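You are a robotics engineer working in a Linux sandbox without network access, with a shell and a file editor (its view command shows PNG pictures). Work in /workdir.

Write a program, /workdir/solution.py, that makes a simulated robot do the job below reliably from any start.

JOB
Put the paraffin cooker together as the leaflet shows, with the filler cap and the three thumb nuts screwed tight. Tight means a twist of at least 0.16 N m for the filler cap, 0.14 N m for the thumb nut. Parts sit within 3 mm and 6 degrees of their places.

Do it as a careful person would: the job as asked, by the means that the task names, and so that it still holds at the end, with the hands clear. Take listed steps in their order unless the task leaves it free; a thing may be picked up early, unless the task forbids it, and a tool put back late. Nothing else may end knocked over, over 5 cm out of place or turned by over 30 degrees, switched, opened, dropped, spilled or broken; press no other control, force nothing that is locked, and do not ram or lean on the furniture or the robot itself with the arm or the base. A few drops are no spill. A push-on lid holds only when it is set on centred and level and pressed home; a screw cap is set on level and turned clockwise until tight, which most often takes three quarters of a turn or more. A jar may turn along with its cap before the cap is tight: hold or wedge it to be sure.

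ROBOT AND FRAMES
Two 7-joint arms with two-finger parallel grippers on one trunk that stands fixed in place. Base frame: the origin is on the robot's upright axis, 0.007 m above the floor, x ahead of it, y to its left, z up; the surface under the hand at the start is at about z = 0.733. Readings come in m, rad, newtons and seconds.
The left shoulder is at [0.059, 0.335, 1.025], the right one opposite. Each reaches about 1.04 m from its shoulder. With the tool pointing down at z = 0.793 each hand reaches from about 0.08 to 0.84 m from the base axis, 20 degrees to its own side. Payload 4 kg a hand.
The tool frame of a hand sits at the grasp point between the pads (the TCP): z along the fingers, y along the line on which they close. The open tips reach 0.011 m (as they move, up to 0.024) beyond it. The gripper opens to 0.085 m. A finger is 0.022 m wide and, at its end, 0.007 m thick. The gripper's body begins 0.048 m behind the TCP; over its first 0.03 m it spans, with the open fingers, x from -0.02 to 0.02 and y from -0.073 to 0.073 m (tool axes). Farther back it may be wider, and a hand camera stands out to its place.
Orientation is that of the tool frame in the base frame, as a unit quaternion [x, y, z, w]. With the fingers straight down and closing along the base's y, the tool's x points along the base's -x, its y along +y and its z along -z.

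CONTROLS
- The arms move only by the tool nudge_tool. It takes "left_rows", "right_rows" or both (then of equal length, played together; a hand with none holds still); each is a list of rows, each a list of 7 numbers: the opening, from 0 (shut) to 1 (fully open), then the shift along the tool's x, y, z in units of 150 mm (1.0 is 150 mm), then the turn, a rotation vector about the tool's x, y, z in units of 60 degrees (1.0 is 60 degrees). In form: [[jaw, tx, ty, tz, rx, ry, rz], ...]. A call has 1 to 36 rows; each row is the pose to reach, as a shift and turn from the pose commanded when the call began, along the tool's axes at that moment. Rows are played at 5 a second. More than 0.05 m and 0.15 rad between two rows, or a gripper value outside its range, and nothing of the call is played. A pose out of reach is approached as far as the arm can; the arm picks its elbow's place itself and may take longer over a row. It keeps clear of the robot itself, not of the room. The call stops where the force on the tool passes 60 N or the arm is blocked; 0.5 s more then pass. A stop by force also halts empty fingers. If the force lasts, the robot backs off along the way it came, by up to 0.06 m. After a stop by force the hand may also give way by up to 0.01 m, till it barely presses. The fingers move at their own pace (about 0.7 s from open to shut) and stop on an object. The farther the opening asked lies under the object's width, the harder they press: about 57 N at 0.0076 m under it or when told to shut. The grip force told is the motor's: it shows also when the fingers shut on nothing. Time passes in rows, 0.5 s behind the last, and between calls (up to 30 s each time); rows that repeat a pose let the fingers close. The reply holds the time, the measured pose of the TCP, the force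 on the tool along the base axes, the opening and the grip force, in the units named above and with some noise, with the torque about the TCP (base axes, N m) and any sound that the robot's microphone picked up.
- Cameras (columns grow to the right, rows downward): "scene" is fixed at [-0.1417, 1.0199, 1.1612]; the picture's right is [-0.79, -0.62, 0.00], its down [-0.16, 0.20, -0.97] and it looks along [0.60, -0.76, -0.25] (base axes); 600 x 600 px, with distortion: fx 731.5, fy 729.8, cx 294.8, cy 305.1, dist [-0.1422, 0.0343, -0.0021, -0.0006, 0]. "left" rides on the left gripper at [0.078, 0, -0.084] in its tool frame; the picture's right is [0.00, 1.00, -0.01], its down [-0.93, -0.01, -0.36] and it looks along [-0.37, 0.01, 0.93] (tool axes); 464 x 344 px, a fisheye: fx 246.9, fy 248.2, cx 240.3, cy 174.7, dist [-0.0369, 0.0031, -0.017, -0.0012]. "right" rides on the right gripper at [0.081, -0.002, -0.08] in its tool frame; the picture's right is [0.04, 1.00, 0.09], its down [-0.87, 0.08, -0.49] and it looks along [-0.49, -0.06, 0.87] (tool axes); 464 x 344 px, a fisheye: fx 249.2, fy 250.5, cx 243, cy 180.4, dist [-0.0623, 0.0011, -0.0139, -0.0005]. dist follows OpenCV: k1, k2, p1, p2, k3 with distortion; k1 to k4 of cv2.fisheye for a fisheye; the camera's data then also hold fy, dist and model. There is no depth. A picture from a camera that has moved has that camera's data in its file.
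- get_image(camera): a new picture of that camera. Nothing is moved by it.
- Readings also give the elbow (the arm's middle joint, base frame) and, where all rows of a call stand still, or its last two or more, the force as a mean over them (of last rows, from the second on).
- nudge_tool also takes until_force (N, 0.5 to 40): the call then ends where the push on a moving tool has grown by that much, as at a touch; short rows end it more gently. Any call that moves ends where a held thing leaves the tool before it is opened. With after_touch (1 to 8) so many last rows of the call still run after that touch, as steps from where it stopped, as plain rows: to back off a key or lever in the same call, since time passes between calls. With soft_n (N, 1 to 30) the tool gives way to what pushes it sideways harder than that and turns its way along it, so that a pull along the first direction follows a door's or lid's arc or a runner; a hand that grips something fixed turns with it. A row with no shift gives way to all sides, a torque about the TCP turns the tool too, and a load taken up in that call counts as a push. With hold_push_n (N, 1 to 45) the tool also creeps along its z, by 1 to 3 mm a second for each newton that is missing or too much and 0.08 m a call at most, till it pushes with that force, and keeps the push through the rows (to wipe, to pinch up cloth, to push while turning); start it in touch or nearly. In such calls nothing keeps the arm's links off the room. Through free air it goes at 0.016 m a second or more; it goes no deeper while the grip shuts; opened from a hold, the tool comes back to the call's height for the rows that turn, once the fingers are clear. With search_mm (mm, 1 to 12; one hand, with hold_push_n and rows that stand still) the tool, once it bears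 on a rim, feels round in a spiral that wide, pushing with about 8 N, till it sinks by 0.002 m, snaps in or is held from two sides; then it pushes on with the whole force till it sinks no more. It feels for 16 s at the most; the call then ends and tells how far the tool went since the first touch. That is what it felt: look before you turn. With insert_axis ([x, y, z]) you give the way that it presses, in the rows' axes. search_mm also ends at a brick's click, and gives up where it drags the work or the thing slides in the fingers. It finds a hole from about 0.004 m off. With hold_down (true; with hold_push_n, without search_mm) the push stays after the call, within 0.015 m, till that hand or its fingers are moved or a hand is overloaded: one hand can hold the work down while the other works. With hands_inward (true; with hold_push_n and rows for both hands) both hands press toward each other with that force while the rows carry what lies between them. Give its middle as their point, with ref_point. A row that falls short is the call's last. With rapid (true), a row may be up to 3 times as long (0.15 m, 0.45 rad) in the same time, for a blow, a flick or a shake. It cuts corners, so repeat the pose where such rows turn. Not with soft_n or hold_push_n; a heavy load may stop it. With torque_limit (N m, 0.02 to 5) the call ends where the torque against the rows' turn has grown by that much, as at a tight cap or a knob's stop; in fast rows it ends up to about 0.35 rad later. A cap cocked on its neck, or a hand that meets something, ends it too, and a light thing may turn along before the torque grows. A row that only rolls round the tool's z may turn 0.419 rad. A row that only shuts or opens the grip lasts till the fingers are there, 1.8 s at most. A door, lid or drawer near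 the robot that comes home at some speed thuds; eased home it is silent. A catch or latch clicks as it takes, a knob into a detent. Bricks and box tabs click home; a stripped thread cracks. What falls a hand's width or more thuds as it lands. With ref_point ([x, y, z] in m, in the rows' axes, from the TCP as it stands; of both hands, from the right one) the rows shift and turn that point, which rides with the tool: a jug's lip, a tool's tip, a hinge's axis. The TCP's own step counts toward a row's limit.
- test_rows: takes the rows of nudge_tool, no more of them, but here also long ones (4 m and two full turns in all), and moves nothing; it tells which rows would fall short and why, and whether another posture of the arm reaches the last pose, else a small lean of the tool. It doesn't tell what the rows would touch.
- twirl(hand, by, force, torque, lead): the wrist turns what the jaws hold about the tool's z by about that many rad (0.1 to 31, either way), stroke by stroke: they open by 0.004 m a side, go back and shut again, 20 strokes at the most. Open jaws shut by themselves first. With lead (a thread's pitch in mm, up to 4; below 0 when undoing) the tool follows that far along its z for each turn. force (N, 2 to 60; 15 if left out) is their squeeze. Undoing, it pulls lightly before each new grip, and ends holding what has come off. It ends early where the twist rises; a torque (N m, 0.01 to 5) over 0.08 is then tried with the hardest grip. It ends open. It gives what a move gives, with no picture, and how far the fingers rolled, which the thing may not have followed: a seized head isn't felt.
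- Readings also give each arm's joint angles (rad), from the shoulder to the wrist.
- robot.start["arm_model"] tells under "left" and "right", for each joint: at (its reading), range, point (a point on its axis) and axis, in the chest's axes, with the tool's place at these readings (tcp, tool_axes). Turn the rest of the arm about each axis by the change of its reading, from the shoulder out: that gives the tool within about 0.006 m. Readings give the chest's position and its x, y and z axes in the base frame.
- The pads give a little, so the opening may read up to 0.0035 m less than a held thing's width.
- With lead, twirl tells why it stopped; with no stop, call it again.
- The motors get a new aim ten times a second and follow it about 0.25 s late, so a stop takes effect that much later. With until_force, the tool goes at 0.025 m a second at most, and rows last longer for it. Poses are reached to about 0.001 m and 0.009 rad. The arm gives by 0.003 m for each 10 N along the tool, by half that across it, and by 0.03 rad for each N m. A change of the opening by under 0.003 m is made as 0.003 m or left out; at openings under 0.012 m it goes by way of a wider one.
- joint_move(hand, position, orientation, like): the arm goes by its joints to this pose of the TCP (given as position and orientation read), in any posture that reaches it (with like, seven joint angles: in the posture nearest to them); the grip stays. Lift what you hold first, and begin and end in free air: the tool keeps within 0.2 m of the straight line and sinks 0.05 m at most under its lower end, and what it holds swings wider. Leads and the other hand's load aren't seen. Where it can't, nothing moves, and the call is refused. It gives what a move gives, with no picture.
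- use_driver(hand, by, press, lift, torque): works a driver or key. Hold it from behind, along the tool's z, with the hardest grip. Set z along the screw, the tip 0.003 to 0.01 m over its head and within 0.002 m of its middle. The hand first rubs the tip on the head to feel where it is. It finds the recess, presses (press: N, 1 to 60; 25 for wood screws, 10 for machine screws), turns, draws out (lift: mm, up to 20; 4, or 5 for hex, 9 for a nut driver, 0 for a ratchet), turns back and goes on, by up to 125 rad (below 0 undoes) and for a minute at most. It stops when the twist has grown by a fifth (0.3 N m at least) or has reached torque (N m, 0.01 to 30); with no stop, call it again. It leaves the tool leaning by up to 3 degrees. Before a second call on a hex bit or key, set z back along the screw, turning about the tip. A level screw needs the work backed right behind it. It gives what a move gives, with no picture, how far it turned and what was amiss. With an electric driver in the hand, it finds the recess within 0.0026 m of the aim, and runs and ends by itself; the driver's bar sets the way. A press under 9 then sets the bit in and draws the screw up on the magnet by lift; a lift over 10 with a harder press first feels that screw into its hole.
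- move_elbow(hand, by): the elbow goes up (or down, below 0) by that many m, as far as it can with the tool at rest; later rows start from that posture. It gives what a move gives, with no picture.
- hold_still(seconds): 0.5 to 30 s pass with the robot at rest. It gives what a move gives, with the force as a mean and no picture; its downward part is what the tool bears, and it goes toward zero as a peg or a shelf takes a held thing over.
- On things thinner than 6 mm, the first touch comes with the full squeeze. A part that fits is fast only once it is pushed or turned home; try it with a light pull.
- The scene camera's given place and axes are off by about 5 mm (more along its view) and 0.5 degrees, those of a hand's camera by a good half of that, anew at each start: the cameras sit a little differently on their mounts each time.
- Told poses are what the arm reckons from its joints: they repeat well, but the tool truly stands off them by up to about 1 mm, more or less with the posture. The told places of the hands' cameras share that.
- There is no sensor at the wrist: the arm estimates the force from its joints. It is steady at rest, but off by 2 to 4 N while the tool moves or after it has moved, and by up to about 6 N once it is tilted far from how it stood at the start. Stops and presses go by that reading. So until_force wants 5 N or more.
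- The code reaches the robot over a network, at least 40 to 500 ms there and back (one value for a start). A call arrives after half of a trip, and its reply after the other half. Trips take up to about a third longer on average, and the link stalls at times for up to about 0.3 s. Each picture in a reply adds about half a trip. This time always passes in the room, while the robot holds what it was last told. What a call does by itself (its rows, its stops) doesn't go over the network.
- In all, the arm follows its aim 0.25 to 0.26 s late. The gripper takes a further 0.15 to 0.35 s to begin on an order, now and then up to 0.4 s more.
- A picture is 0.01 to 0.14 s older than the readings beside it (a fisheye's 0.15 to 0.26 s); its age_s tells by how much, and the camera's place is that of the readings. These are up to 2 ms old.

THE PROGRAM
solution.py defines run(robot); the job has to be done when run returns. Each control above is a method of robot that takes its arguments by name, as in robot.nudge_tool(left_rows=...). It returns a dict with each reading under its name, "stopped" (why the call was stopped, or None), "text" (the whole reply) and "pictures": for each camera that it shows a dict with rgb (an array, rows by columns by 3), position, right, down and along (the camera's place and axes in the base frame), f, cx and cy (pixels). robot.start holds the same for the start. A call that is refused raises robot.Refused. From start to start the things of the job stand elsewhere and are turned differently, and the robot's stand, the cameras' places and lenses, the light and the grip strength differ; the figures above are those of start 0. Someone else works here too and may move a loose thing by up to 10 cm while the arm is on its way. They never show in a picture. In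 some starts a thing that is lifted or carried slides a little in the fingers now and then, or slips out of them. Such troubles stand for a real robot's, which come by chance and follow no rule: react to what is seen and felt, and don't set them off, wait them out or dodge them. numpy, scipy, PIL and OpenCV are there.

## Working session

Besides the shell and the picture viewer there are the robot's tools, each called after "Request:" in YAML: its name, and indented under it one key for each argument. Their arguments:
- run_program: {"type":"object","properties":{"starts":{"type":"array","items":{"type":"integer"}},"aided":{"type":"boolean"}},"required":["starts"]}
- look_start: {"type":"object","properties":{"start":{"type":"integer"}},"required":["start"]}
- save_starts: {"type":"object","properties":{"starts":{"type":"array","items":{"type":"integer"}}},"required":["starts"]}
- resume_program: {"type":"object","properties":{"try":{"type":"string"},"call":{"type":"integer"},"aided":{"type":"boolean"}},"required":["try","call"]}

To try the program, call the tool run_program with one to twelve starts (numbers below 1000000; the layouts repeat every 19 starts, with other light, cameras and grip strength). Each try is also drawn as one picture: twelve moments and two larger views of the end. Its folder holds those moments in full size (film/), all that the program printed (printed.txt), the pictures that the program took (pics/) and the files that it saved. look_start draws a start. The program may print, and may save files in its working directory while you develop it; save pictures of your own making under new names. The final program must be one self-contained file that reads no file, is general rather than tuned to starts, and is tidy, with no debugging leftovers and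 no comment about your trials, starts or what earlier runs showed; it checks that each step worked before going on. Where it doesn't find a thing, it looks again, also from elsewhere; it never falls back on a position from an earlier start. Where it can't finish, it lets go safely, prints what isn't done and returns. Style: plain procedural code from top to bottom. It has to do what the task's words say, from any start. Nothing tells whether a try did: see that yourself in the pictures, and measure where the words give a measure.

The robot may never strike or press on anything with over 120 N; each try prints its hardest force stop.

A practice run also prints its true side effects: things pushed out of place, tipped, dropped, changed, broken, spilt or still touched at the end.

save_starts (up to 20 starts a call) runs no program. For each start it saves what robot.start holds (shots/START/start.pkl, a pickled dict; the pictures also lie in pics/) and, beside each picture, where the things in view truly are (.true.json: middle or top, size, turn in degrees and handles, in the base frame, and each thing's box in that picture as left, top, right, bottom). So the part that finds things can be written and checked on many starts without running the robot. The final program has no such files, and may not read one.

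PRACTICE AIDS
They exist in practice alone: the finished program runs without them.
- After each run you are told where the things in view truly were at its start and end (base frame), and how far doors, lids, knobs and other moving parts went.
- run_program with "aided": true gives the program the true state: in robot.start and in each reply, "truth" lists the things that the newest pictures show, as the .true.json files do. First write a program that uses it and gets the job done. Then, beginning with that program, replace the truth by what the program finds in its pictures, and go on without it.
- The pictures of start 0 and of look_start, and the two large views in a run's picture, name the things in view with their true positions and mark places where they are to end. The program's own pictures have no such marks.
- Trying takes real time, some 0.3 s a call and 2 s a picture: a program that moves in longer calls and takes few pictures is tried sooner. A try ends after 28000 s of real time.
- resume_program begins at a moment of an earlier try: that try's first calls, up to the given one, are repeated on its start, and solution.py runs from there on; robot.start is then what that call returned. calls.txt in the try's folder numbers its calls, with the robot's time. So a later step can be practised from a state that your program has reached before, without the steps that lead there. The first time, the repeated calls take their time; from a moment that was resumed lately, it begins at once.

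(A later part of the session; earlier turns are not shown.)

View /workdir/v/a.png

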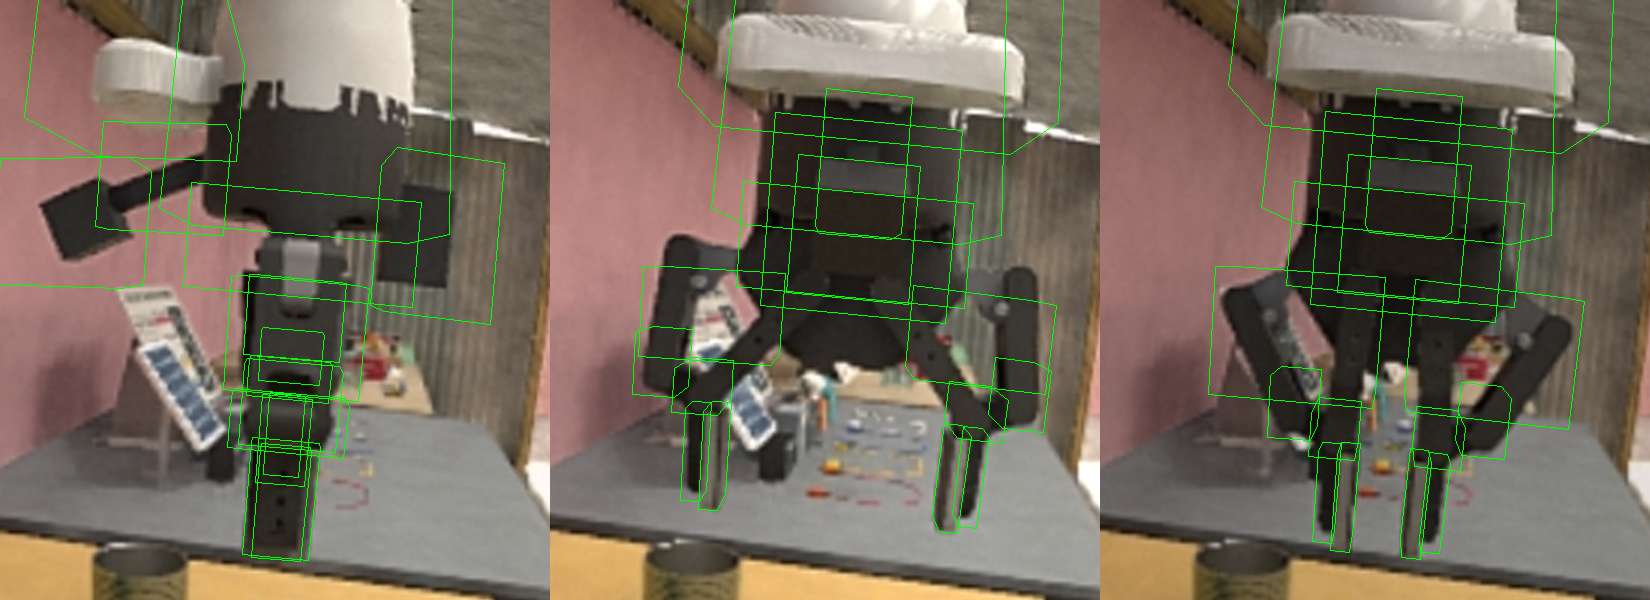

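```bash
cd /workdir; ls; ls dev dev/src runs; cat dev/src/a_motion.py
```

```text
dev
pics
runs
shots
solution.py
start0
v
dev:
P1.pkl
base0.py
cam.py
dv.py
g1.py
g2.py
g3.py
geo.py
logger.py
mk.py
mont.py
src

dev/src:
a_motion.py
b_vision.py
c_shapes.py

runs:
002_start1
003_start1
004_start1
005_start0
005_start1
005_start12
005_start17
005_start3
005_start8
005_start9
006_start1
"""Puts the paraffin cooker together: cap, wicks, sleeves, chimney, spreader, spacers, stand, nuts."""
from types import SimpleNamespace

import cv2
import numpy as np
from scipy.spatial.transform import Rotation

HANDS = ("left", "right")
SIDE = {"left": 1.0, "right": -1.0}
OTHER = {"left": "right", "right": "left"}
UP = np.array([0.0, 0.0, 1.0])
FINGERS_DOWN = np.diag([1.0, -1.0, -1.0])
FULL_OPENING = 0.085
WRIST_TO_TCP = 0.31
WRIST_REACH = (0.29, 0.70)


class Trouble(Exception):
    """A step did not go as it should."""


# ---------------------------------------------------------------- geometry

def norm(v):
    return float(np.linalg.norm(v))


def wrap(angle):
    return (angle + np.pi) % (2 * np.pi) - np.pi


def heading(angle):
    return np.array([np.cos(angle), np.sin(angle), 0.0])


def bearing(v):
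    return float(np.arctan2(v[1], v[0]))


def turn(vector):
    return Rotation.from_rotvec(vector).as_matrix()


def frame(position=(0, 0, 0), rotation=np.eye(3)):
    pose = np.eye(4)
    pose[:3, :3], pose[:3, 3] = rotation, position
    return pose


def inverse(pose):
    return frame(-pose[:3, :3].T @ pose[:3, 3], pose[:3, :3].T)


def apply(pose, points):
    return np.asarray(points) @ pose[:3, :3].T + pose[:3, 3]


def shifted(pose, by):
    return frame(pose[:3, 3] + by, pose[:3, :3])


def attitude(yaw, lean=0.0):
    """Tool axes with the camera on the side of yaw and the fingers leaning out that way."""
    return turn(yaw * UP) @ turn([0, -lean, 0]) @ FINGERS_DOWN


# ---------------------------------------------------------------- moving

def measured(job, hand):
    return frame(job.reply[hand + "_position"],
                 Rotation.from_quat(job.reply[hand + "_orientation"]).as_matrix())


def outward(job, hand, point):
    return bearing(point - job.shoulder[hand])


def stretch(job, hand, pose):
    return norm(apply(pose, [0, 0, -WRIST_TO_TCP]) - job.shoulder[hand])


def angles(job, hand, pose):
    """The tool's swing off the vertical and its yaw, on the branch that the wrist can roll through."""
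    axis = np.cross(-UP, pose[:3, 2])
    swing = axis / (norm(axis) + 1e-12) * np.arctan2(norm(axis), -pose[2, 2])
    yaw = bearing(turn(-swing) @ pose[:3, 0])
    middle = outward(job, hand, pose[:3, 3])
    return np.array([swing[0], swing[1], middle + wrap(yaw - middle)])


def line(job, hand, start, goal, step=0.04, twist=0.13):
    a, b = angles(job, hand, start), angles(job, hand, goal)
    shift = goal[:3, 3] - start[:3, 3]
    count = int(max(norm(shift) / step, (norm((b - a)[:2]) + abs((b - a)[2])) / twist)) + 1
    poses = []
    for t in np.arange(1, count + 1) / count:
        x, y, yaw = a + (b - a) * t
        poses.append(frame(start[:3, 3] + shift * t, turn([x, y, 0]) @ attitude(yaw)))
    return poses


def play(job, hand, poses, **options):
    """Sends poses as rows. Tells whether all of them were played."""
    for first in range(0, len(poses), 36):
        batch = poses[first:first + 36]
        back = inverse(job.aim[hand])
        jaw = float(np.clip(job.jaw[hand] / FULL_OPENING, 0, 1))
        rows = []
        for pose in batch:
            step = back @ pose
            twist = Rotation.from_matrix(step[:3, :3]).as_rotvec()
            rows.append([jaw] + (step[:3, 3] / 0.15).tolist() + (twist / (np.pi / 3)).tolist())
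        job.reply = job.robot.nudge_tool(**{hand + "_rows": rows}, **options)
        if job.reply["stopped"] or "out of reach" in job.reply["text"]:
            job.aim[hand] = measured(job, hand)
            return False
        job.aim[hand] = batch[-1]
    return True


def move(job, hand, goal, step=0.04, rest=0, **options):
    return play(job, hand, line(job, hand, job.aim[hand], goal, step) + [goal] * rest, **options)


def set_jaw(job, hand, opening):
    job.jaw[hand] = opening
    play(job, hand, [job.aim[hand]] * 2)
    return job.reply[hand + "_opening"]


def park_pose(hand):
    return frame([0.30, 0.62 * SIDE[hand], 1.08], attitude(0.85 * SIDE[hand]))


def unwind(job, hand):
    """Parks the arm with its elbow up and its wrist in the middle of its range."""
    pose = park_pose(hand)
    job.reply = job.robot.joint_move(
        hand=hand, position=pose[:3, 3].tolist(), like=[-0.85, 0.2, 0.0, 1.6, 0.0, 1.4, 0.0],
        orientation=Rotation.from_matrix(pose[:3, :3]).as_quat().tolist())
    job.aim[hand] = measured(job, hand)


def new_job(robot):
    job = SimpleNamespace(robot=robot, reply=robot.start)
    chest = np.array(robot.start["chest position"])
    job.shoulder = {h: chest + robot.start["arm_model"][h]["point"][1] for h in HANDS}
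    job.aim = {h: measured(job, h) for h in HANDS}
    job.jaw = {h: robot.start[h + "_opening"] for h in HANDS}
    return job
```

```bash
cd /workdir; cat dev/src/b_vision.py; cat dev/src/c_shapes.py
```

```text
# ---------------------------------------------------------------- pictures

def make_view(hand, picture, read, opening):
    axes = np.array([picture["right"], picture["down"], picture["along"]]).T
    return SimpleNamespace(
        hand=hand, read=read, opening=opening, clear=None,
        told=frame(picture["position"], Rotation.from_matrix(axes).as_matrix()),
        focal=np.array([picture["f"], picture["fy"]]), dist=np.array(picture["dist"]),
        centre=np.array([picture["cx"], picture["cy"]]),
        image=cv2.GaussianBlur(np.float32(picture["rgb"]), (0, 0), 0.6))


def snapshot(job, hand):
    picture = job.robot.get_image(camera=hand)["pictures"][hand]
    return make_view(hand, picture, measured(job, hand), job.reply[hand + "_opening"])


def camera(job, view):
    return view.told @ job.fix[view.hand]


def tool_at(job, view):
    return view.told @ inverse(job.mount[view.hand])


def pixels(view, points):
    """Fisheye projection of points that are given in the camera's axes."""
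    radius = np.hypot(points[..., 0], points[..., 1]) + 1e-12
    angle = np.minimum(np.arctan2(radius, points[..., 2]), 1.25)
    square, k = angle * angle, view.dist
    bent = angle * (1 + square * (k[0] + square * (k[1] + square * (k[2] + square * k[3]))))
    return points[..., :2] * (bent / radius)[..., None] * view.focal + view.centre


def project(job, view, points):
    return pixels(view, apply(inverse(camera(job, view)), points))


def sample(image, places, how=cv2.INTER_LINEAR):
    flat = np.float32(places).reshape(len(places), -1, 2)
    return cv2.remap(image, flat, None, how).reshape(places.shape[:-1] + image.shape[2:])


def corners(low, high):
    return np.array(np.meshgrid(*zip(low, high))).reshape(3, -1).T


def clear_mask(job, view):
    """The pixels that show the room, not the fingers or the rim of the lens."""
    if view.clear is None:
        rows, columns = view.image.shape[:2]
        mask = np.zeros((rows, columns), np.uint8)
        cv2.circle(mask, np.int32(view.centre).tolist(), int(0.93 * view.focal[0]), 1, -1)
        mask[:3], mask[-3:], mask[:, :3], mask[:, -3:] = 0, 0, 0, 0
        for low, high in finger_boxes(view.opening):
            box = corners(low, high)
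            box = (box[:, None] + box[None]).reshape(-1, 3) / 2
            outline = cv2.convexHull(np.int32(project(job, view, apply(tool_at(job, view), box)).round()))
            cv2.fillConvexPoly(mask, outline, 0)
            cv2.polylines(mask, [outline], True, 0, 5)
        view.clear = mask
    return view.clear


# ---------------------------------------------------------------- outlines

def hidden(points, eye, solids):
    """Which points the upright tubes (x, y, outer, inner, foot, top) hide from the eye."""
    if not len(solids):
        return np.zeros(len(points), bool)
    x, y, outer, inner, foot, top = np.asarray(solids).T[:, None, :]
    ray = eye - points
    rise = np.where(np.abs(ray[:, 2:]) < 1e-6, 1e-6, ray[:, 2:])
    ends = (foot + 2e-4 - points[:, 2:]) / rise, (top - 2e-4 - points[:, 2:]) / rise
    first, last = np.maximum(np.minimum(*ends), 0), np.minimum(np.maximum(*ends), 1)
    dx, dy = points[:, :1] - x, points[:, 1:2] - y
    a = ray[:, :1] ** 2 + ray[:, 1:2] ** 2 + 1e-12
    b, c = dx * ray[:, :1] + dy * ray[:, 1:2], dx * dx + dy * dy
    near, at_first, at_last = (a * t * t + 2 * b * t + c
                               for t in (np.clip(-b / a, first, last), first, last))
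    through = (near < (outer - 2e-4) ** 2) & (np.maximum(at_first, at_last) > (inner + 2e-4) ** 2)
    return (through & (last > first)).any(axis=1)


def outline(shape, eye, focal):
    """Points and tangents of the shape's edges that the eye sees, in the shape's own axes."""
    points, tangents = [], []
    segments = list(shape.lines)
    for x, y, radius, foot, top in shape.walls:
        away = eye[:2] - (x, y)
        if norm(away) > 1.05 * radius:
            for side in (-1, 1):
                rim = (x, y, 0) + radius * heading(bearing(away) + side * np.arccos(radius / norm(away)))
                segments.append((rim + foot * UP, rim + top * UP))
    for start, end in segments:
        a, b = start - eye, end - eye
        count = min(int(norm(a / norm(a) - b / norm(b)) * focal / 2.5), 40)
        if count:
            points.append(start + np.outer((np.arange(count) + 0.5) / count, end - start))
            tangents.append(np.tile((end - start) / norm(end - start), (count, 1)))
    for x, y, radius, z in shape.rings:
        count = int(np.clip(2.5 * radius * focal / norm(eye - (x, y, z)), 10, 160))
        around = np.arange(count) * 2 * np.pi / count
        cos, sin = np.cos(around), np.sin(around)
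        points.append(np.stack([x + radius * cos, y + radius * sin, z + 0 * cos], 1))
        tangents.append(np.stack([-sin, cos, 0 * cos], 1))
    points, tangents = np.concatenate(points), np.concatenate(tangents)
    seen = ~hidden(points, eye, shape.solids)
    return points[seen], tangents[seen]


def match_edges(job, view, shape, placed, span, blockers=(), masked=True):
    """Seeks the picture's edges within span pixels of the shape's, placed in the camera's axes.

    Gives the outline points, their normals and matches in the picture, and how sharp each is.
    """
    points, tangents = outline(shape, np.linalg.inv(placed)[:3, 3], view.focal[0])
    places = pixels(view, apply(placed, points))
    keep = ((places > 2) & (places < np.array(view.image.shape[1::-1]) - 3)).all(axis=1)
    if masked and keep.any():
        keep &= sample(clear_mask(job, view), places, cv2.INTER_NEAREST) > 0
        eye = camera(job, view)
        keep &= ~hidden(apply(eye @ placed, points), eye[:3, 3], blockers)
    if keep.sum() < 4:
        return None
    points, places = points[keep], places[keep]
    along = pixels(view, apply(placed, points + 1e-4 * tangents[keep])) - places
    along /= np.linalg.norm(along, axis=1, keepdims=True) + 1e-12
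    normals = along[:, ::-1] * (1, -1)
    steps = np.arange(-np.ceil(span) - 1, np.ceil(span) + 1.1, 0.5)
    grid = (places[:, None, None] + steps[None, :, None, None] * normals[:, None, None]
            + np.array([-0.7, 0.7])[None, None, :, None] * along[:, None, None])
    colours = sample(view.image, grid, cv2.INTER_CUBIC)
    profile = colours.mean(axis=2)
    across = ((profile[:, 2:] - profile[:, :-2]) ** 2).sum(axis=2)
    lengthwise = ((colours[:, 1:-1, 0] - colours[:, 1:-1, 1]) ** 2).sum(axis=2) / 2
    energy = np.sqrt(across)
    before, here, after = energy[:, :-2], energy[:, 1:-1], energy[:, 2:]
    offsets = steps[2:-2] + 0.25 * (after - before) / np.maximum(2 * here - before - after, 1e-6)
    floor = (3.0 + 0.035 * profile[:, 2:-2].mean(axis=2)) ** 2
    sharp = np.maximum(across - 3 * lengthwise, 0)[:, 1:-1] / (across[:, 1:-1] + floor)
    sharp *= (here >= before) & (here > after)
    offsets = np.where(sharp > 0, offsets, 0)
    best = (sharp * here ** 0.25 * np.exp(-(offsets / span) ** 2 * 2)).argmax(axis=1)
    each = np.arange(len(best))
    return SimpleNamespace(points=points, normals=normals, offsets=offsets[each, best],
                           places=places, sharp=sharp[each, best], share=keep.mean())


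def support(matches):
    """The share of the outline that lies on an edge in the pictures."""
    hits = [m.sharp * np.exp(-(m.offsets / 1.1) ** 2) for m in matches if m]
    return float(np.concatenate(hits).sum() / (sum(map(len, hits)) + 5)) if hits else 0.0


def fit(job, sights, place, spread, spans, blockers=()):
    """Adjusts parameters, from zero and within about spread, till outlines lie on edges.

    sights are pairs of view and shape; place(parameters, view, shape) puts the shape in the
    camera's axes. Gives the parameters and the last matches.
    """
    spread = np.asarray(spread, float)
    values = np.zeros(len(spread))
    for span in (*spans, None):
        matches = [match_edges(job, view, shape, place(values, view, shape), span or 2.0, blockers,
                               shape.name != "pads") for view, shape in sights]
        if span is None or not any(matches):
            return values, matches
        slopes = []
        for (view, shape), m in zip(sights, matches):
            if m:
                moved = [apply(place(values + step, view, shape), m.points)
                         for step in np.diag(spread) * 1e-3]
                slopes.append(((pixels(view, np.array(moved)) - m.places) * m.normals).sum(2).T * 1e3)
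        slopes = np.concatenate(slopes)
        offsets = np.concatenate([m.offsets for m in matches if m])
        sharp = np.concatenate([m.sharp for m in matches if m])
        step = np.zeros(len(spread))
        for width in (1.0, 0.6, 0.4, 0.4):
            weights = sharp ** 2 / (1 + ((offsets - slopes @ step) / (width * span)) ** 2) ** 2
            weighted = slopes.T * weights
            step = np.linalg.solve(weighted @ slopes + np.eye(len(spread)),
                                   weighted @ offsets - values / spread)
        values = values + step * spread


def nudged(pose, values):
    """The pose shifted by the first three values and turned about its origin by the others."""
    return frame(pose[:3, 3] + values[:3], turn(values[3:6]) @ pose[:3, :3])


def locate(job, views, shape, guess, spread, spans, blockers=()):
    """The shape's pose near a guess, and the matches that bear it out."""
    backs = {id(view): inverse(camera(job, view)) for view in views}
    values, matches = fit(job, [(view, shape) for view in views],
                          lambda v, view, _: backs[id(view)] @ nudged(guess, v),
                          np.maximum(spread, 1e-6), spans, blockers)
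    return nudged(guess, values), matches


# ---------------------------------------------------------------- shapes

def tip_reach(opening):
    """How far the finger tips stand beyond the TCP."""
    return np.sqrt(0.05715 ** 2 - (opening / 2 - 0.0049) ** 2) - 0.0325


def finger_boxes(opening):
    """Boxes (low and high corner, in tool axes) around the fingers and their links."""
    half, tip = opening / 2, tip_reach(opening)
    one_side = [((-0.011, half, tip - 0.038), (0.011, half + 0.0075, tip)),
                ((-0.008, half + 0.0075, tip - 0.038), (0.008, half + 0.015, tip - 0.002)),
                ((-0.018, half + 0.001, tip - 0.054), (0.018, half + 0.018, tip - 0.038)),
                ((-0.014, half + 0.018, tip - 0.066), (0.014, half + 0.034, tip - 0.043)),
                ((-0.0195, 0.6 * half, -0.08), (0.0195, 0.063 + 0.25 * half, tip - 0.058))]
    boxes = [((-0.0375, -0.0375, -0.11), (0.0375, 0.0375, -0.075))]
    for (x0, y0, z0), (x1, y1, z1) in one_side:
        boxes += [((x0, y0, z0), (x1, y1, z1)), ((x0, -y1, z0), (x1, -y0, z1))]
    return np.array(boxes)


WRIST_BOXES = np.array([((0.062, -0.022, -0.120), (0.110, 0.022, -0.073)),
                        ((0.030, -0.012, -0.135), (0.075, 0.012, -0.095)),
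                        ((-0.068, -0.025, -0.130), (-0.030, 0.025, -0.072)),
                        ((-0.046, -0.046, -0.310), (0.046, 0.046, -0.100)),
                        ((0.030, -0.050, -0.175), (0.092, 0.050, -0.130))])

# Each part as a stack of tubes: outer radius, inner radius, foot and top, in mm at nominal size.
PROFILES = {
    "cap": [(14.0, 0, 0, 15.3)],
    "wick": [(3.5, 0, 0, 17.6), (6.1, 0, 17.6, 31.1), (3.7, 0, 31.1, 39.6)],
    "narrow sleeve": [(26.5, 24.0, 0, 81.5)],
    "wide sleeve": [(49.2, 46.55, 0, 81.5)],
    "chimney": [(61.3, 58.8, 0, 84.2)],
    "spreader": [(22.0, 0, 0, 7.6), (29.7, 0, 7.6, 9.2), (6.9, 0, 12.0, 24.6)],
    "spacer": [(7.1, 3.9, 0, 88.2)],
    "nut": [(7.0, 3.6, 0, 3.6), (11.3, 3.6, 3.6, 14.7)],
}
TANK_TOP, TUBE_TOP, ROD_TOP = 60.0, 80.0, 169.2
TUBE_CIRCLE, ROD_CIRCLE, NECK_CIRCLE = 37.4, 86.25, 85.0
STAND_THICKNESS = 7.4


def around(radius, degrees):
    return [tuple(radius * heading(np.radians(d))[:2]) for d in degrees]


TUBES = around(TUBE_CIRCLE, range(30, 360, 60))
RODS = around(ROD_CIRCLE, (60, 180, 300))


def make_shape(name, size, solids=(), rings=(), walls=(), lines=()):
    unit = size / 1000
    return SimpleNamespace(name=name, solids=np.reshape(solids, (-1, 6)) * unit,
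                           rings=np.reshape(rings, (-1, 4)) * unit,
                           walls=np.reshape(walls, (-1, 5)) * unit,
                           lines=np.reshape(lines, (-1, 2, 3)) * unit)


def rims(solids):
    return [(x, y, radius, z) for x, y, outer, inner, foot, top in solids
            for radius in (outer, inner) if radius for z in (foot, top)]


def tank_shape(size):
    solids = [(0, 0, 105.2, 0, 0, 53.7), (0, 0, 100.65, 0, 53.7, TANK_TOP),
              (0, 0, 57.2, 51.9, TANK_TOP, 67.9), (0, 0, 21.95, 0, TANK_TOP, 67.9),
              (NECK_CIRCLE, 0, 9.7, 0, TANK_TOP, 72.2)]
    solids += [(x, y, 6.9, 4.05, TANK_TOP, TUBE_TOP) for x, y in TUBES]
    rings = [(x, y, radius, top) for x, y, outer, inner, _, top in solids
             for radius in (outer, inner) if radius]
    rings += [(NECK_CIRCLE, 0, 8.1, 72.2)] + [(x, y, 1.8, ROD_TOP) for x, y in RODS]
    solids += [(x, y, 2.67, 0, TANK_TOP, ROD_TOP - 1) for x, y in RODS]
    walls = [(x, y, outer, foot, top) for x, y, outer, _, foot, top in solids[4:]]
    return make_shape("tank", size, solids, rings, walls)


def stand_shape(size):
    solids = [(0, 0, 76.3, 65.4, 0, STAND_THICKNESS)]
    solids += [(x, y, 10.9, 4.8, 0, STAND_THICKNESS) for x, y in RODS]
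    rings, lines = rims(solids), []
    for angle in np.radians([0, 120, 240]):
        along, across = heading(angle), 2.6 * heading(angle + np.pi / 2)
        lines += [(46 * along + side + 27.5 * UP, 86 * along + side + 27.5 * UP)
                  for side in (across, -across)]
        solids += [(*(r * along)[:2], 2.6, 0, 7 + abs(r - 68) / 2, 27.4) for r in range(44, 90, 4)]
    return make_shape("stand", size, solids, rings, lines=lines)


def make_shapes(size):
    shapes = {"tank": tank_shape(size), "stand": stand_shape(size)}
    for kind, profile in PROFILES.items():
        solids = [(0, 0, *tube) for tube in profile]
        walls = [(0, 0, outer, foot, top) for outer, _, foot, top in profile]
        shapes[kind] = make_shape(kind, size, solids, rims(solids), walls)
    return shapes


def pads_shape(opening):
    half, tip = 500 * opening, 1000 * tip_reach(opening)
    lines = []
    for y in (-half, half):
        out = np.sign(y)
        lines += [((9.45, y + out, tip - 1.4), (9.45, y + 6.5 * out, tip - 1.4)),
                  ((10.9, y, tip - 3), (10.9, y, tip - 35))]
        if opening > 0.04:
            lines += [((8.5, y, tip), (-8.5, y, tip)), ((-10.9, y, tip - 3), (-10.9, y, tip - 35))]
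    return make_shape("pads", 1.0, lines=lines)


def placed_shape(shape, pose):
    """The shape after a shift and a turn about the vertical."""
    def carried(rows, heights):
        rows = rows.copy()
        rows[:, :2] = rows[:, :2] @ pose[:2, :2].T + pose[:2, 3]
        rows[:, -heights:] += pose[2, 3]
        return rows
    return SimpleNamespace(name=shape.name, solids=carried(shape.solids, 2), rings=carried(shape.rings, 1),
                           walls=carried(shape.walls, 2), lines=apply(pose, shape.lines))


def joined(shapes):
    return SimpleNamespace(name=shapes[0].name, **{
        key: np.concatenate([getattr(shape, key) for shape in shapes])
        for key in ("solids", "rings", "walls", "lines")})


def cooker_shape(job):
    """The tank with all that has been put on it."""
    return joined([job.shapes["tank"]] + [placed_shape(job.shapes[part.kind], part.pose)
                                          for part in job.fitted])


def height(shape):
    return shape.solids[:, 5].max()


def girth(shape):
    return (np.hypot(*shape.solids[:, :2].T) + shape.solids[:, 2]).max()


def skin(solids):
    """Points spread over the sides and tops of tubes."""
    points = [np.zeros((0, 3))]
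    for x, y, outer, inner, foot, top in solids:
        circles = [(outer, z) for z in np.arange(top, foot, -0.012)]
        circles += [(radius, top) for radius in np.arange(inner, outer, 0.012)]
        for radius, z in circles:
            turns = np.linspace(0, 2 * np.pi, int(radius * 800) + 4, endpoint=False)
            points.append(np.stack([x + radius * np.cos(turns), y + radius * np.sin(turns), z + 0 * turns], 1))
    return np.concatenate(points)
```

```bash
cd /workdir; cat dev/logger.py dev/dv.py dev/geo.py; cat v/truth.txt | head -60
```

```text
# ---- dev logging
import pickle as _pk, time as _tm
np.set_printoptions(precision=4,suppress=True,linewidth=200)
LOG=[]
def snap0(job,h,tag):
    pic=job.robot.get_image(camera=h)['pictures'][h]
    q=dict(pic); q.pop('rgb'); q['png']=cv2.imencode('.png',pic['rgb'])[1]
    q.update(tag=tag,hand=h,tools={k:measured(job,k) for k in HANDS},openings={k:job.reply[k+'_opening'] for k in HANDS})
    LOG.append(q)
    return pic
def dump(extra=None): _pk.dump((LOG,extra),open('log.pkl','wb'))
def extra(r):
    return {k:v for k,v in r.items() if not (k in('text','pictures','truth','clock') or k.startswith(('left_','right_','chest')) or 'allow a turn' in k or v is None)}
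OUT=open('dbg.txt','w')
def dbg(*a): print(*a,file=OUT,flush=True)
def st(job,h,tag=''):
    r=job.reply
    dbg(tag,h[0],'t',r['clock'],'p',r[h+'_position'],'err',np.round((measured(job,h)-job.aim[h])[:3,3]*1e3,1),'F',r[h+'_ft_force'],r[h+'_ft_torque'],'w',r[h+'_opening'],r[h+'_grip_force'],extra(r) or '')
import pickle,cv2,numpy as np,glob,sys,os
np.set_printoptions(precision=4,suppress=True,linewidth=200)
def lib(parts='abcdefg'):
    g={}
    for f in sorted(glob.glob('/workdir/dev/src/*.py')):
        if os.path.basename(f)[0] in parts: exec(compile(open(f).read(),f,'exec'),g)
    return g
def loadlog(run):
    L,ex=pickle.load(open(f'/workdir/runs/{run}/log.pkl','rb'))
    for p in L:
        if 'png' in p: p['rgb']=cv2.imdecode(p.pop('png'),1)
    return L,ex
def sheet(name,ims,cols,sc=1):
    ims=[cv2.resize(np.ascontiguousarray(i),None,fx=sc,fy=sc,interpolation=cv2.INTER_CUBIC if sc>1 else cv2.INTER_AREA) for i in ims]
    H=max(i.shape[0] for i in ims);W=max(i.shape[1] for i in ims)
    ims=[cv2.copyMakeBorder(i,0,H-i.shape[0],0,W-i.shape[1],0) for i in ims]
    while len(ims)%cols: ims.append(ims[0]*0)
    cv2.imwrite('/workdir/v/'+name+'.png',np.vstack([np.hstack(ims[i:i+cols]) for i in range(0,len(ims),cols)])[:,:,::-1])
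from dv import *
from types import SimpleNamespace as NS
G=lib(); globals().update(G)
def mkjob(L):
    job=NS(mount={},fix={h:np.eye(4) for h in HANDS})
    for h in HANDS:
        Ms=[inverse(p['tools'][h])@frame(p['position'],np.array([p['right'],p['down'],p['along']]).T) for p in L if p['hand']==h]
        job.mount[h]=frame(np.median([m[:3,3] for m in Ms],0),Rotation.from_matrix([m[:3,:3] for m in Ms]).mean().as_matrix()) if Ms else np.eye(4)
    job.views=[]
    for p in L:
        v=make_view(p['hand'],p,p['tools'][p['hand']],p['openings'][p['hand']]); v.tag=p['tag']; v.tools=p['tools']; v.rgb=p['rgb']; v.info=p.get('info'); job.views.append(v)
    return job
def mk(name,rings=(),walls=(),solids=(),lines=()):
    return NS(name=name,rings=np.array(rings,float).reshape(-1,4)/1e3,walls=np.array(walls,float).reshape(-1,5)/1e3,solids=np.array(solids,float).reshape(-1,6)/1e3,lines=np.array(lines,float).reshape(-1,2,3)/1e3)
def one(s,kind,i):
    d=dict(name=s.name,rings=[],walls=[],lines=[],solids=s.solids); d[kind]=[getattr(s,kind)[i]]; return NS(**d)
def bundle(items,P,free,spans):
    """items: (job,view,shapefn(P),placefn(P),keys); P dict; free: dict name->sigma"""
    names=list(free); P0=dict(P)
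    for span in spans:
        J=[];o=[];w=[]
        for job,v,sf,pf,keys in items:
            keys=[k for k in keys if k in free]
            s=sf(P);T=pf(P)
            pert=[(sf(Q),pf(Q)) for Q in ({**P,k:P[k]+free[k]*1e-3} for k in keys)]
            for kind in('rings','walls','lines'):
                for i,a in enumerate(getattr(s,kind)):
                    try: m=match_edges(job,v,one(s,kind,i),T,span,masked=s.name!='pads')
                    except ValueError: m=None
                    if not m: continue
                    j=np.zeros((len(m.points),len(names)),'f4')
                    for k,(s2,T2) in zip(keys,pert):
                        b=getattr(s2,kind)[i];p=m.points.copy()
                        if kind=='lines':
                            t=np.linalg.norm(p-a[0],axis=1)/norm(a[1]-a[0]); p=b[0]+np.outer(t,b[1]-b[0])
                        else:
                            p[:,:2]=b[:2]+(p[:,:2]-a[:2])*b[2]/a[2]
                            if kind=='rings': p[:,2]=b[3]
                        j[:,names.index(k)]=((pixels(v,apply(T2,p))-m.places)*m.normals).sum(1)*1e3
                    J.append(j);o.append(m.offsets);w.append(m.sharp)
        J=np.concatenate(J);o=np.concatenate(o);w=np.concatenate(w)
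        x=np.array([(P[k]-P0[k])/free[k] for k in names]);st=0*x
        for wd in(1,.6,.4,.4):
            W=w**2/(1+((o-J@st)/(wd*span))**2)**2; JW=J.T*W
            st=np.linalg.solve(JW@J+np.eye(len(x)),JW@o-x)
        for k,d in zip(names,st): P[k]+=d*free[k]
    print('n',len(o),'med res',np.median(np.abs(o-J@st)[w>0.5]))
    return P
def overlay(job,v,pairs,sc=3,crop=True,masked=True):
    im=cv2.resize(v.rgb,None,fx=sc,fy=sc,interpolation=cv2.INTER_CUBIC);A=[]
    for s,T in pairs:
        m=match_edges(job,v,s,T,2,masked=masked and s.name!='pads')
        if not m: continue
        for p,o,sh in zip((m.places+0.5)*sc-0.5,m.offsets,m.sharp):
            cv2.circle(im,(int(p[0]*16),int(p[1]*16)),10,(0,80,255) if abs(o)<1 and sh>0.4 else (255,0,0),-1,cv2.LINE_AA,4);A.append(p)
    if crop and A:
        A=np.array(A);lo=np.maximum(A.min(0)-10*sc,0).astype(int);hi=(A.max(0)+10*sc).astype(int);im=im[lo[1]:hi[1],lo[0]:hi[0]]
    return im
def fixof(P,pre): return frame([P[pre+k] for k in 'xyz'],turn([P[pre+k] for k in 'abc']))
== start 0 [0.4685, 0.2759, 1.0127] [0.5318, -0.1136, 0.9982] [-0.1417  1.0199  1.1612] [-0.0001, -0.0, 1.0249]
   cooker chimney [0.757, -0.386] [0.118, 0.118, 0.081] -166.0  [0.733, 0.814] 
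   filler cap [0.466, -0.026] [0.027, 0.027, 0.015] -142.0  [0.733, 0.748] 
   flame spreader [0.616, -0.25] [0.057, 0.057, 0.024] -117.0  [0.733, 0.757] 
   narrow burner  [0.48, -0.101] [0.051, 0.051, 0.078] -88.0  [0.733, 0.812] 
   paraffin cooke [0.644, 0.046] [0.203, 0.203, 0.163] 7.0  [0.733, 0.896] 
   pot stand [0.607, 0.298] [0.164, 0.181, 0.027] 171.0  [0.733, 0.76] 
   spacer [0.42, 0.342] [0.013, 0.013, 0.085] -1.0  [0.744, 0.829] 
   spacer [0.424, 0.284] [0.013, 0.013, 0.085] 26.0  [0.744, 0.829] 
   spacer [0.459, 0.254] [0.013, 0.013, 0.085] 61.0  [0.744, 0.829] 
   wick [0.422, -0.112] [0.012, 0.012, 0.039] 111.0  [0.733, 0.772] 
   wick [0.573, -0.392] [0.012, 0.012, 0.039] -31.0  [0.733, 0.772] 
   wick [0.61, -0.171] [0.012, 0.012, 0.039] -165.0  [0.733, 0.772] 
   wick [0.626, -0.405] [0.012, 0.012, 0.039] 96.0  [0.733, 0.772] 
   wick [0.64, -0.202] [0.012, 0.012, 0.039] -90.0  [0.733, 0.772] 
   wick [0.658, -0.331] [0.012, 0.012, 0.039] 21.0  [0.733, 0.772] 
   wide burner sl [0.878, -0.129] [0.094, 0.094, 0.078] 108.0  [0.733, 0.812] 
== start 1 [0.4457, 0.1129, 1.114] [0.4022, -0.2244, 1.1129] [0.1614 0.7039 1.4973] [0.0001, 0.0001, 1.0249]
   cooker chimney [0.706, -0.343] [0.125, 0.125, 0.086] 88.0  [0.749, 0.835] 
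   filler cap [0.643, -0.452] [0.029, 0.029, 0.016] 58.0  [0.749, 0.765] 
   flame spreader [0.461, -0.392] [0.061, 0.061, 0.025] 23.0  [0.749, 0.775] 
   narrow burner  [0.459, -0.298] [0.054, 0.054, 0.083] -68.0  [0.749, 0.833] 
   paraffin cooke [0.543, -0.066] [0.215, 0.215, 0.172] 163.0  [0.749, 0.922] 
   pot stand [0.698, 0.188] [0.173, 0.191, 0.028] 153.0  [0.749, 0.778] 
   spacer [0.362, 0.194] [0.014, 0.014, 0.09] 125.0  [0.761, 0.851] 
   spacer [0.363, 0.235] [0.014, 0.014, 0.09] 63.0  [0.761, 0.851] 
   spacer [0.374, 0.149] [0.014, 0.014, 0.09] -169.0  [0.761, 0.851] 
   wick [0.298, -0.198] [0.013, 0.013, 0.041] -21.0  [0.749, 0.79] 
   wick [0.306, -0.111] [0.013, 0.013, 0.041] 169.0  [0.749, 0.79] 
   wick [0.38, -0.145] [0.013, 0.013, 0.041] 2.0  [0.749, 0.79] 
   wick [0.459, -0.517] [0.013, 0.013, 0.041] 67.0  [0.749, 0.79] 
   wick [0.506, -0.567] [0.013, 0.013, 0.041] -135.0  [0.749, 0.79] 
   wick [0.544, -0.349] [0.013, 0.013, 0.041] 155.0  [0.749, 0.79] 
   wide burner sl [0.629, -0.561] [0.1, 0.1, 0.083] -24.0  [0.749, 0.833] 
== start 2 [0.5135, 0.1776, 1.0444] [0.4134, -0.2008, 1.0859] [ 0.4389 -0.8273  1.4634] [-0.0001, -0.0001, 1.0247]
   cooker chimney [0.774, -0.191] [0.122, 0.122, 0.084] 64.0  [0.747, 0.832] 
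   filler cap [0.387, -0.423] [0.028, 0.028, 0.015] 20.0  [0.747, 0.763] 
   flame spreader [0.651, -0.35] [0.059, 0.059, 0.025] -4.0  [0.747, 0.772] 
   narrow burner  [0.758, -0.327] [0.053, 0.053, 0.082] 155.0  [0.747, 0.829] 
   paraffin cooke [0.567, -0.024] [0.211, 0.211, 0.169] -118.0  [0.747, 0.916] 
   pot stand [0.679, 0.405] [0.17, 0.188, 0.028] -73.0  [0.747, 0.775] 
   spacer [0.508, 0.264] [0.013, 0.013, 0.088] -68.0  [0.759, 0.847] 
   spacer [0.537, 0.33] [0.013, 0.013, 0.088] -76.0  [0.759, 0.847] 
   spacer [0.542, 0.282] [0.013, 0.013, 0.088] 82.0  [0.759, 0.847] 
   wick [0.339, -0.359] [0.012, 0.012, 0.04] 96.0  [0.747, 0.787] 
   wick [0.342, -0.272] [0.012, 0.012, 0.04] -107.0  [0.747, 0.787] 
   wick [0.362, -0.193] [0.012, 0.012, 0.04] -116.0  [0.747, 0.787] 
   wick [0.37, -0.136] [0.012, 0.012, 0.04] 109.0  [0.747, 0.787] 
   wick [0.484, -0.283] [0.012, 0.012, 0.04] -67.0  [0.747, 0.787] 
   wick [0.502, -0.163] [0.012, 0.012, 0.04] 9.0  [0.747, 0.787] 
   wide burner sl [0.57, -0.445] [0.098, 0.098, 0.082] 117.0  [0.747, 0.829] 
== start 3 [0.4102, 0.2073, 1.1011] [0.5169, -0.1672, 1.0155] [ 0.1512 -1.0537  1.7562] [0.0001, -0.0, 1.0247]
   cooker chimney [0.616, -0.522] [0.12, 0.12, 0.083] 108.0  [0.745, 0.828] 
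   filler cap [0.582, -0.349] [0.028, 0.028, 0.015] 157.0  [0.745, 0.76] 
   flame spreader [0.51, -0.544] [0.058, 0.058, 0.024] -122.0  [0.745, 0.77] 
   narrow burner  [0.623, -0.267] [0.052, 0.052, 0.08] -167.0  [0.745, 0.825] 
   paraffin cooke [0.681, -0.063] [0.207, 0.207, 0.166] -110.0  [0.745, 0.911] 
   pot stand [0.8, 0.247] [0.166, 0.184, 0.027] -17.0  [0.745, 0.773] 
   spacer [0.536, 0.267] [0.013, 0.013, 0.086] 152.0  [0.757, 0.843] 
   spacer [0.547, 0.236] [0.013, 0.013, 0.086] -23.0  [0.757, 0.843] 
```

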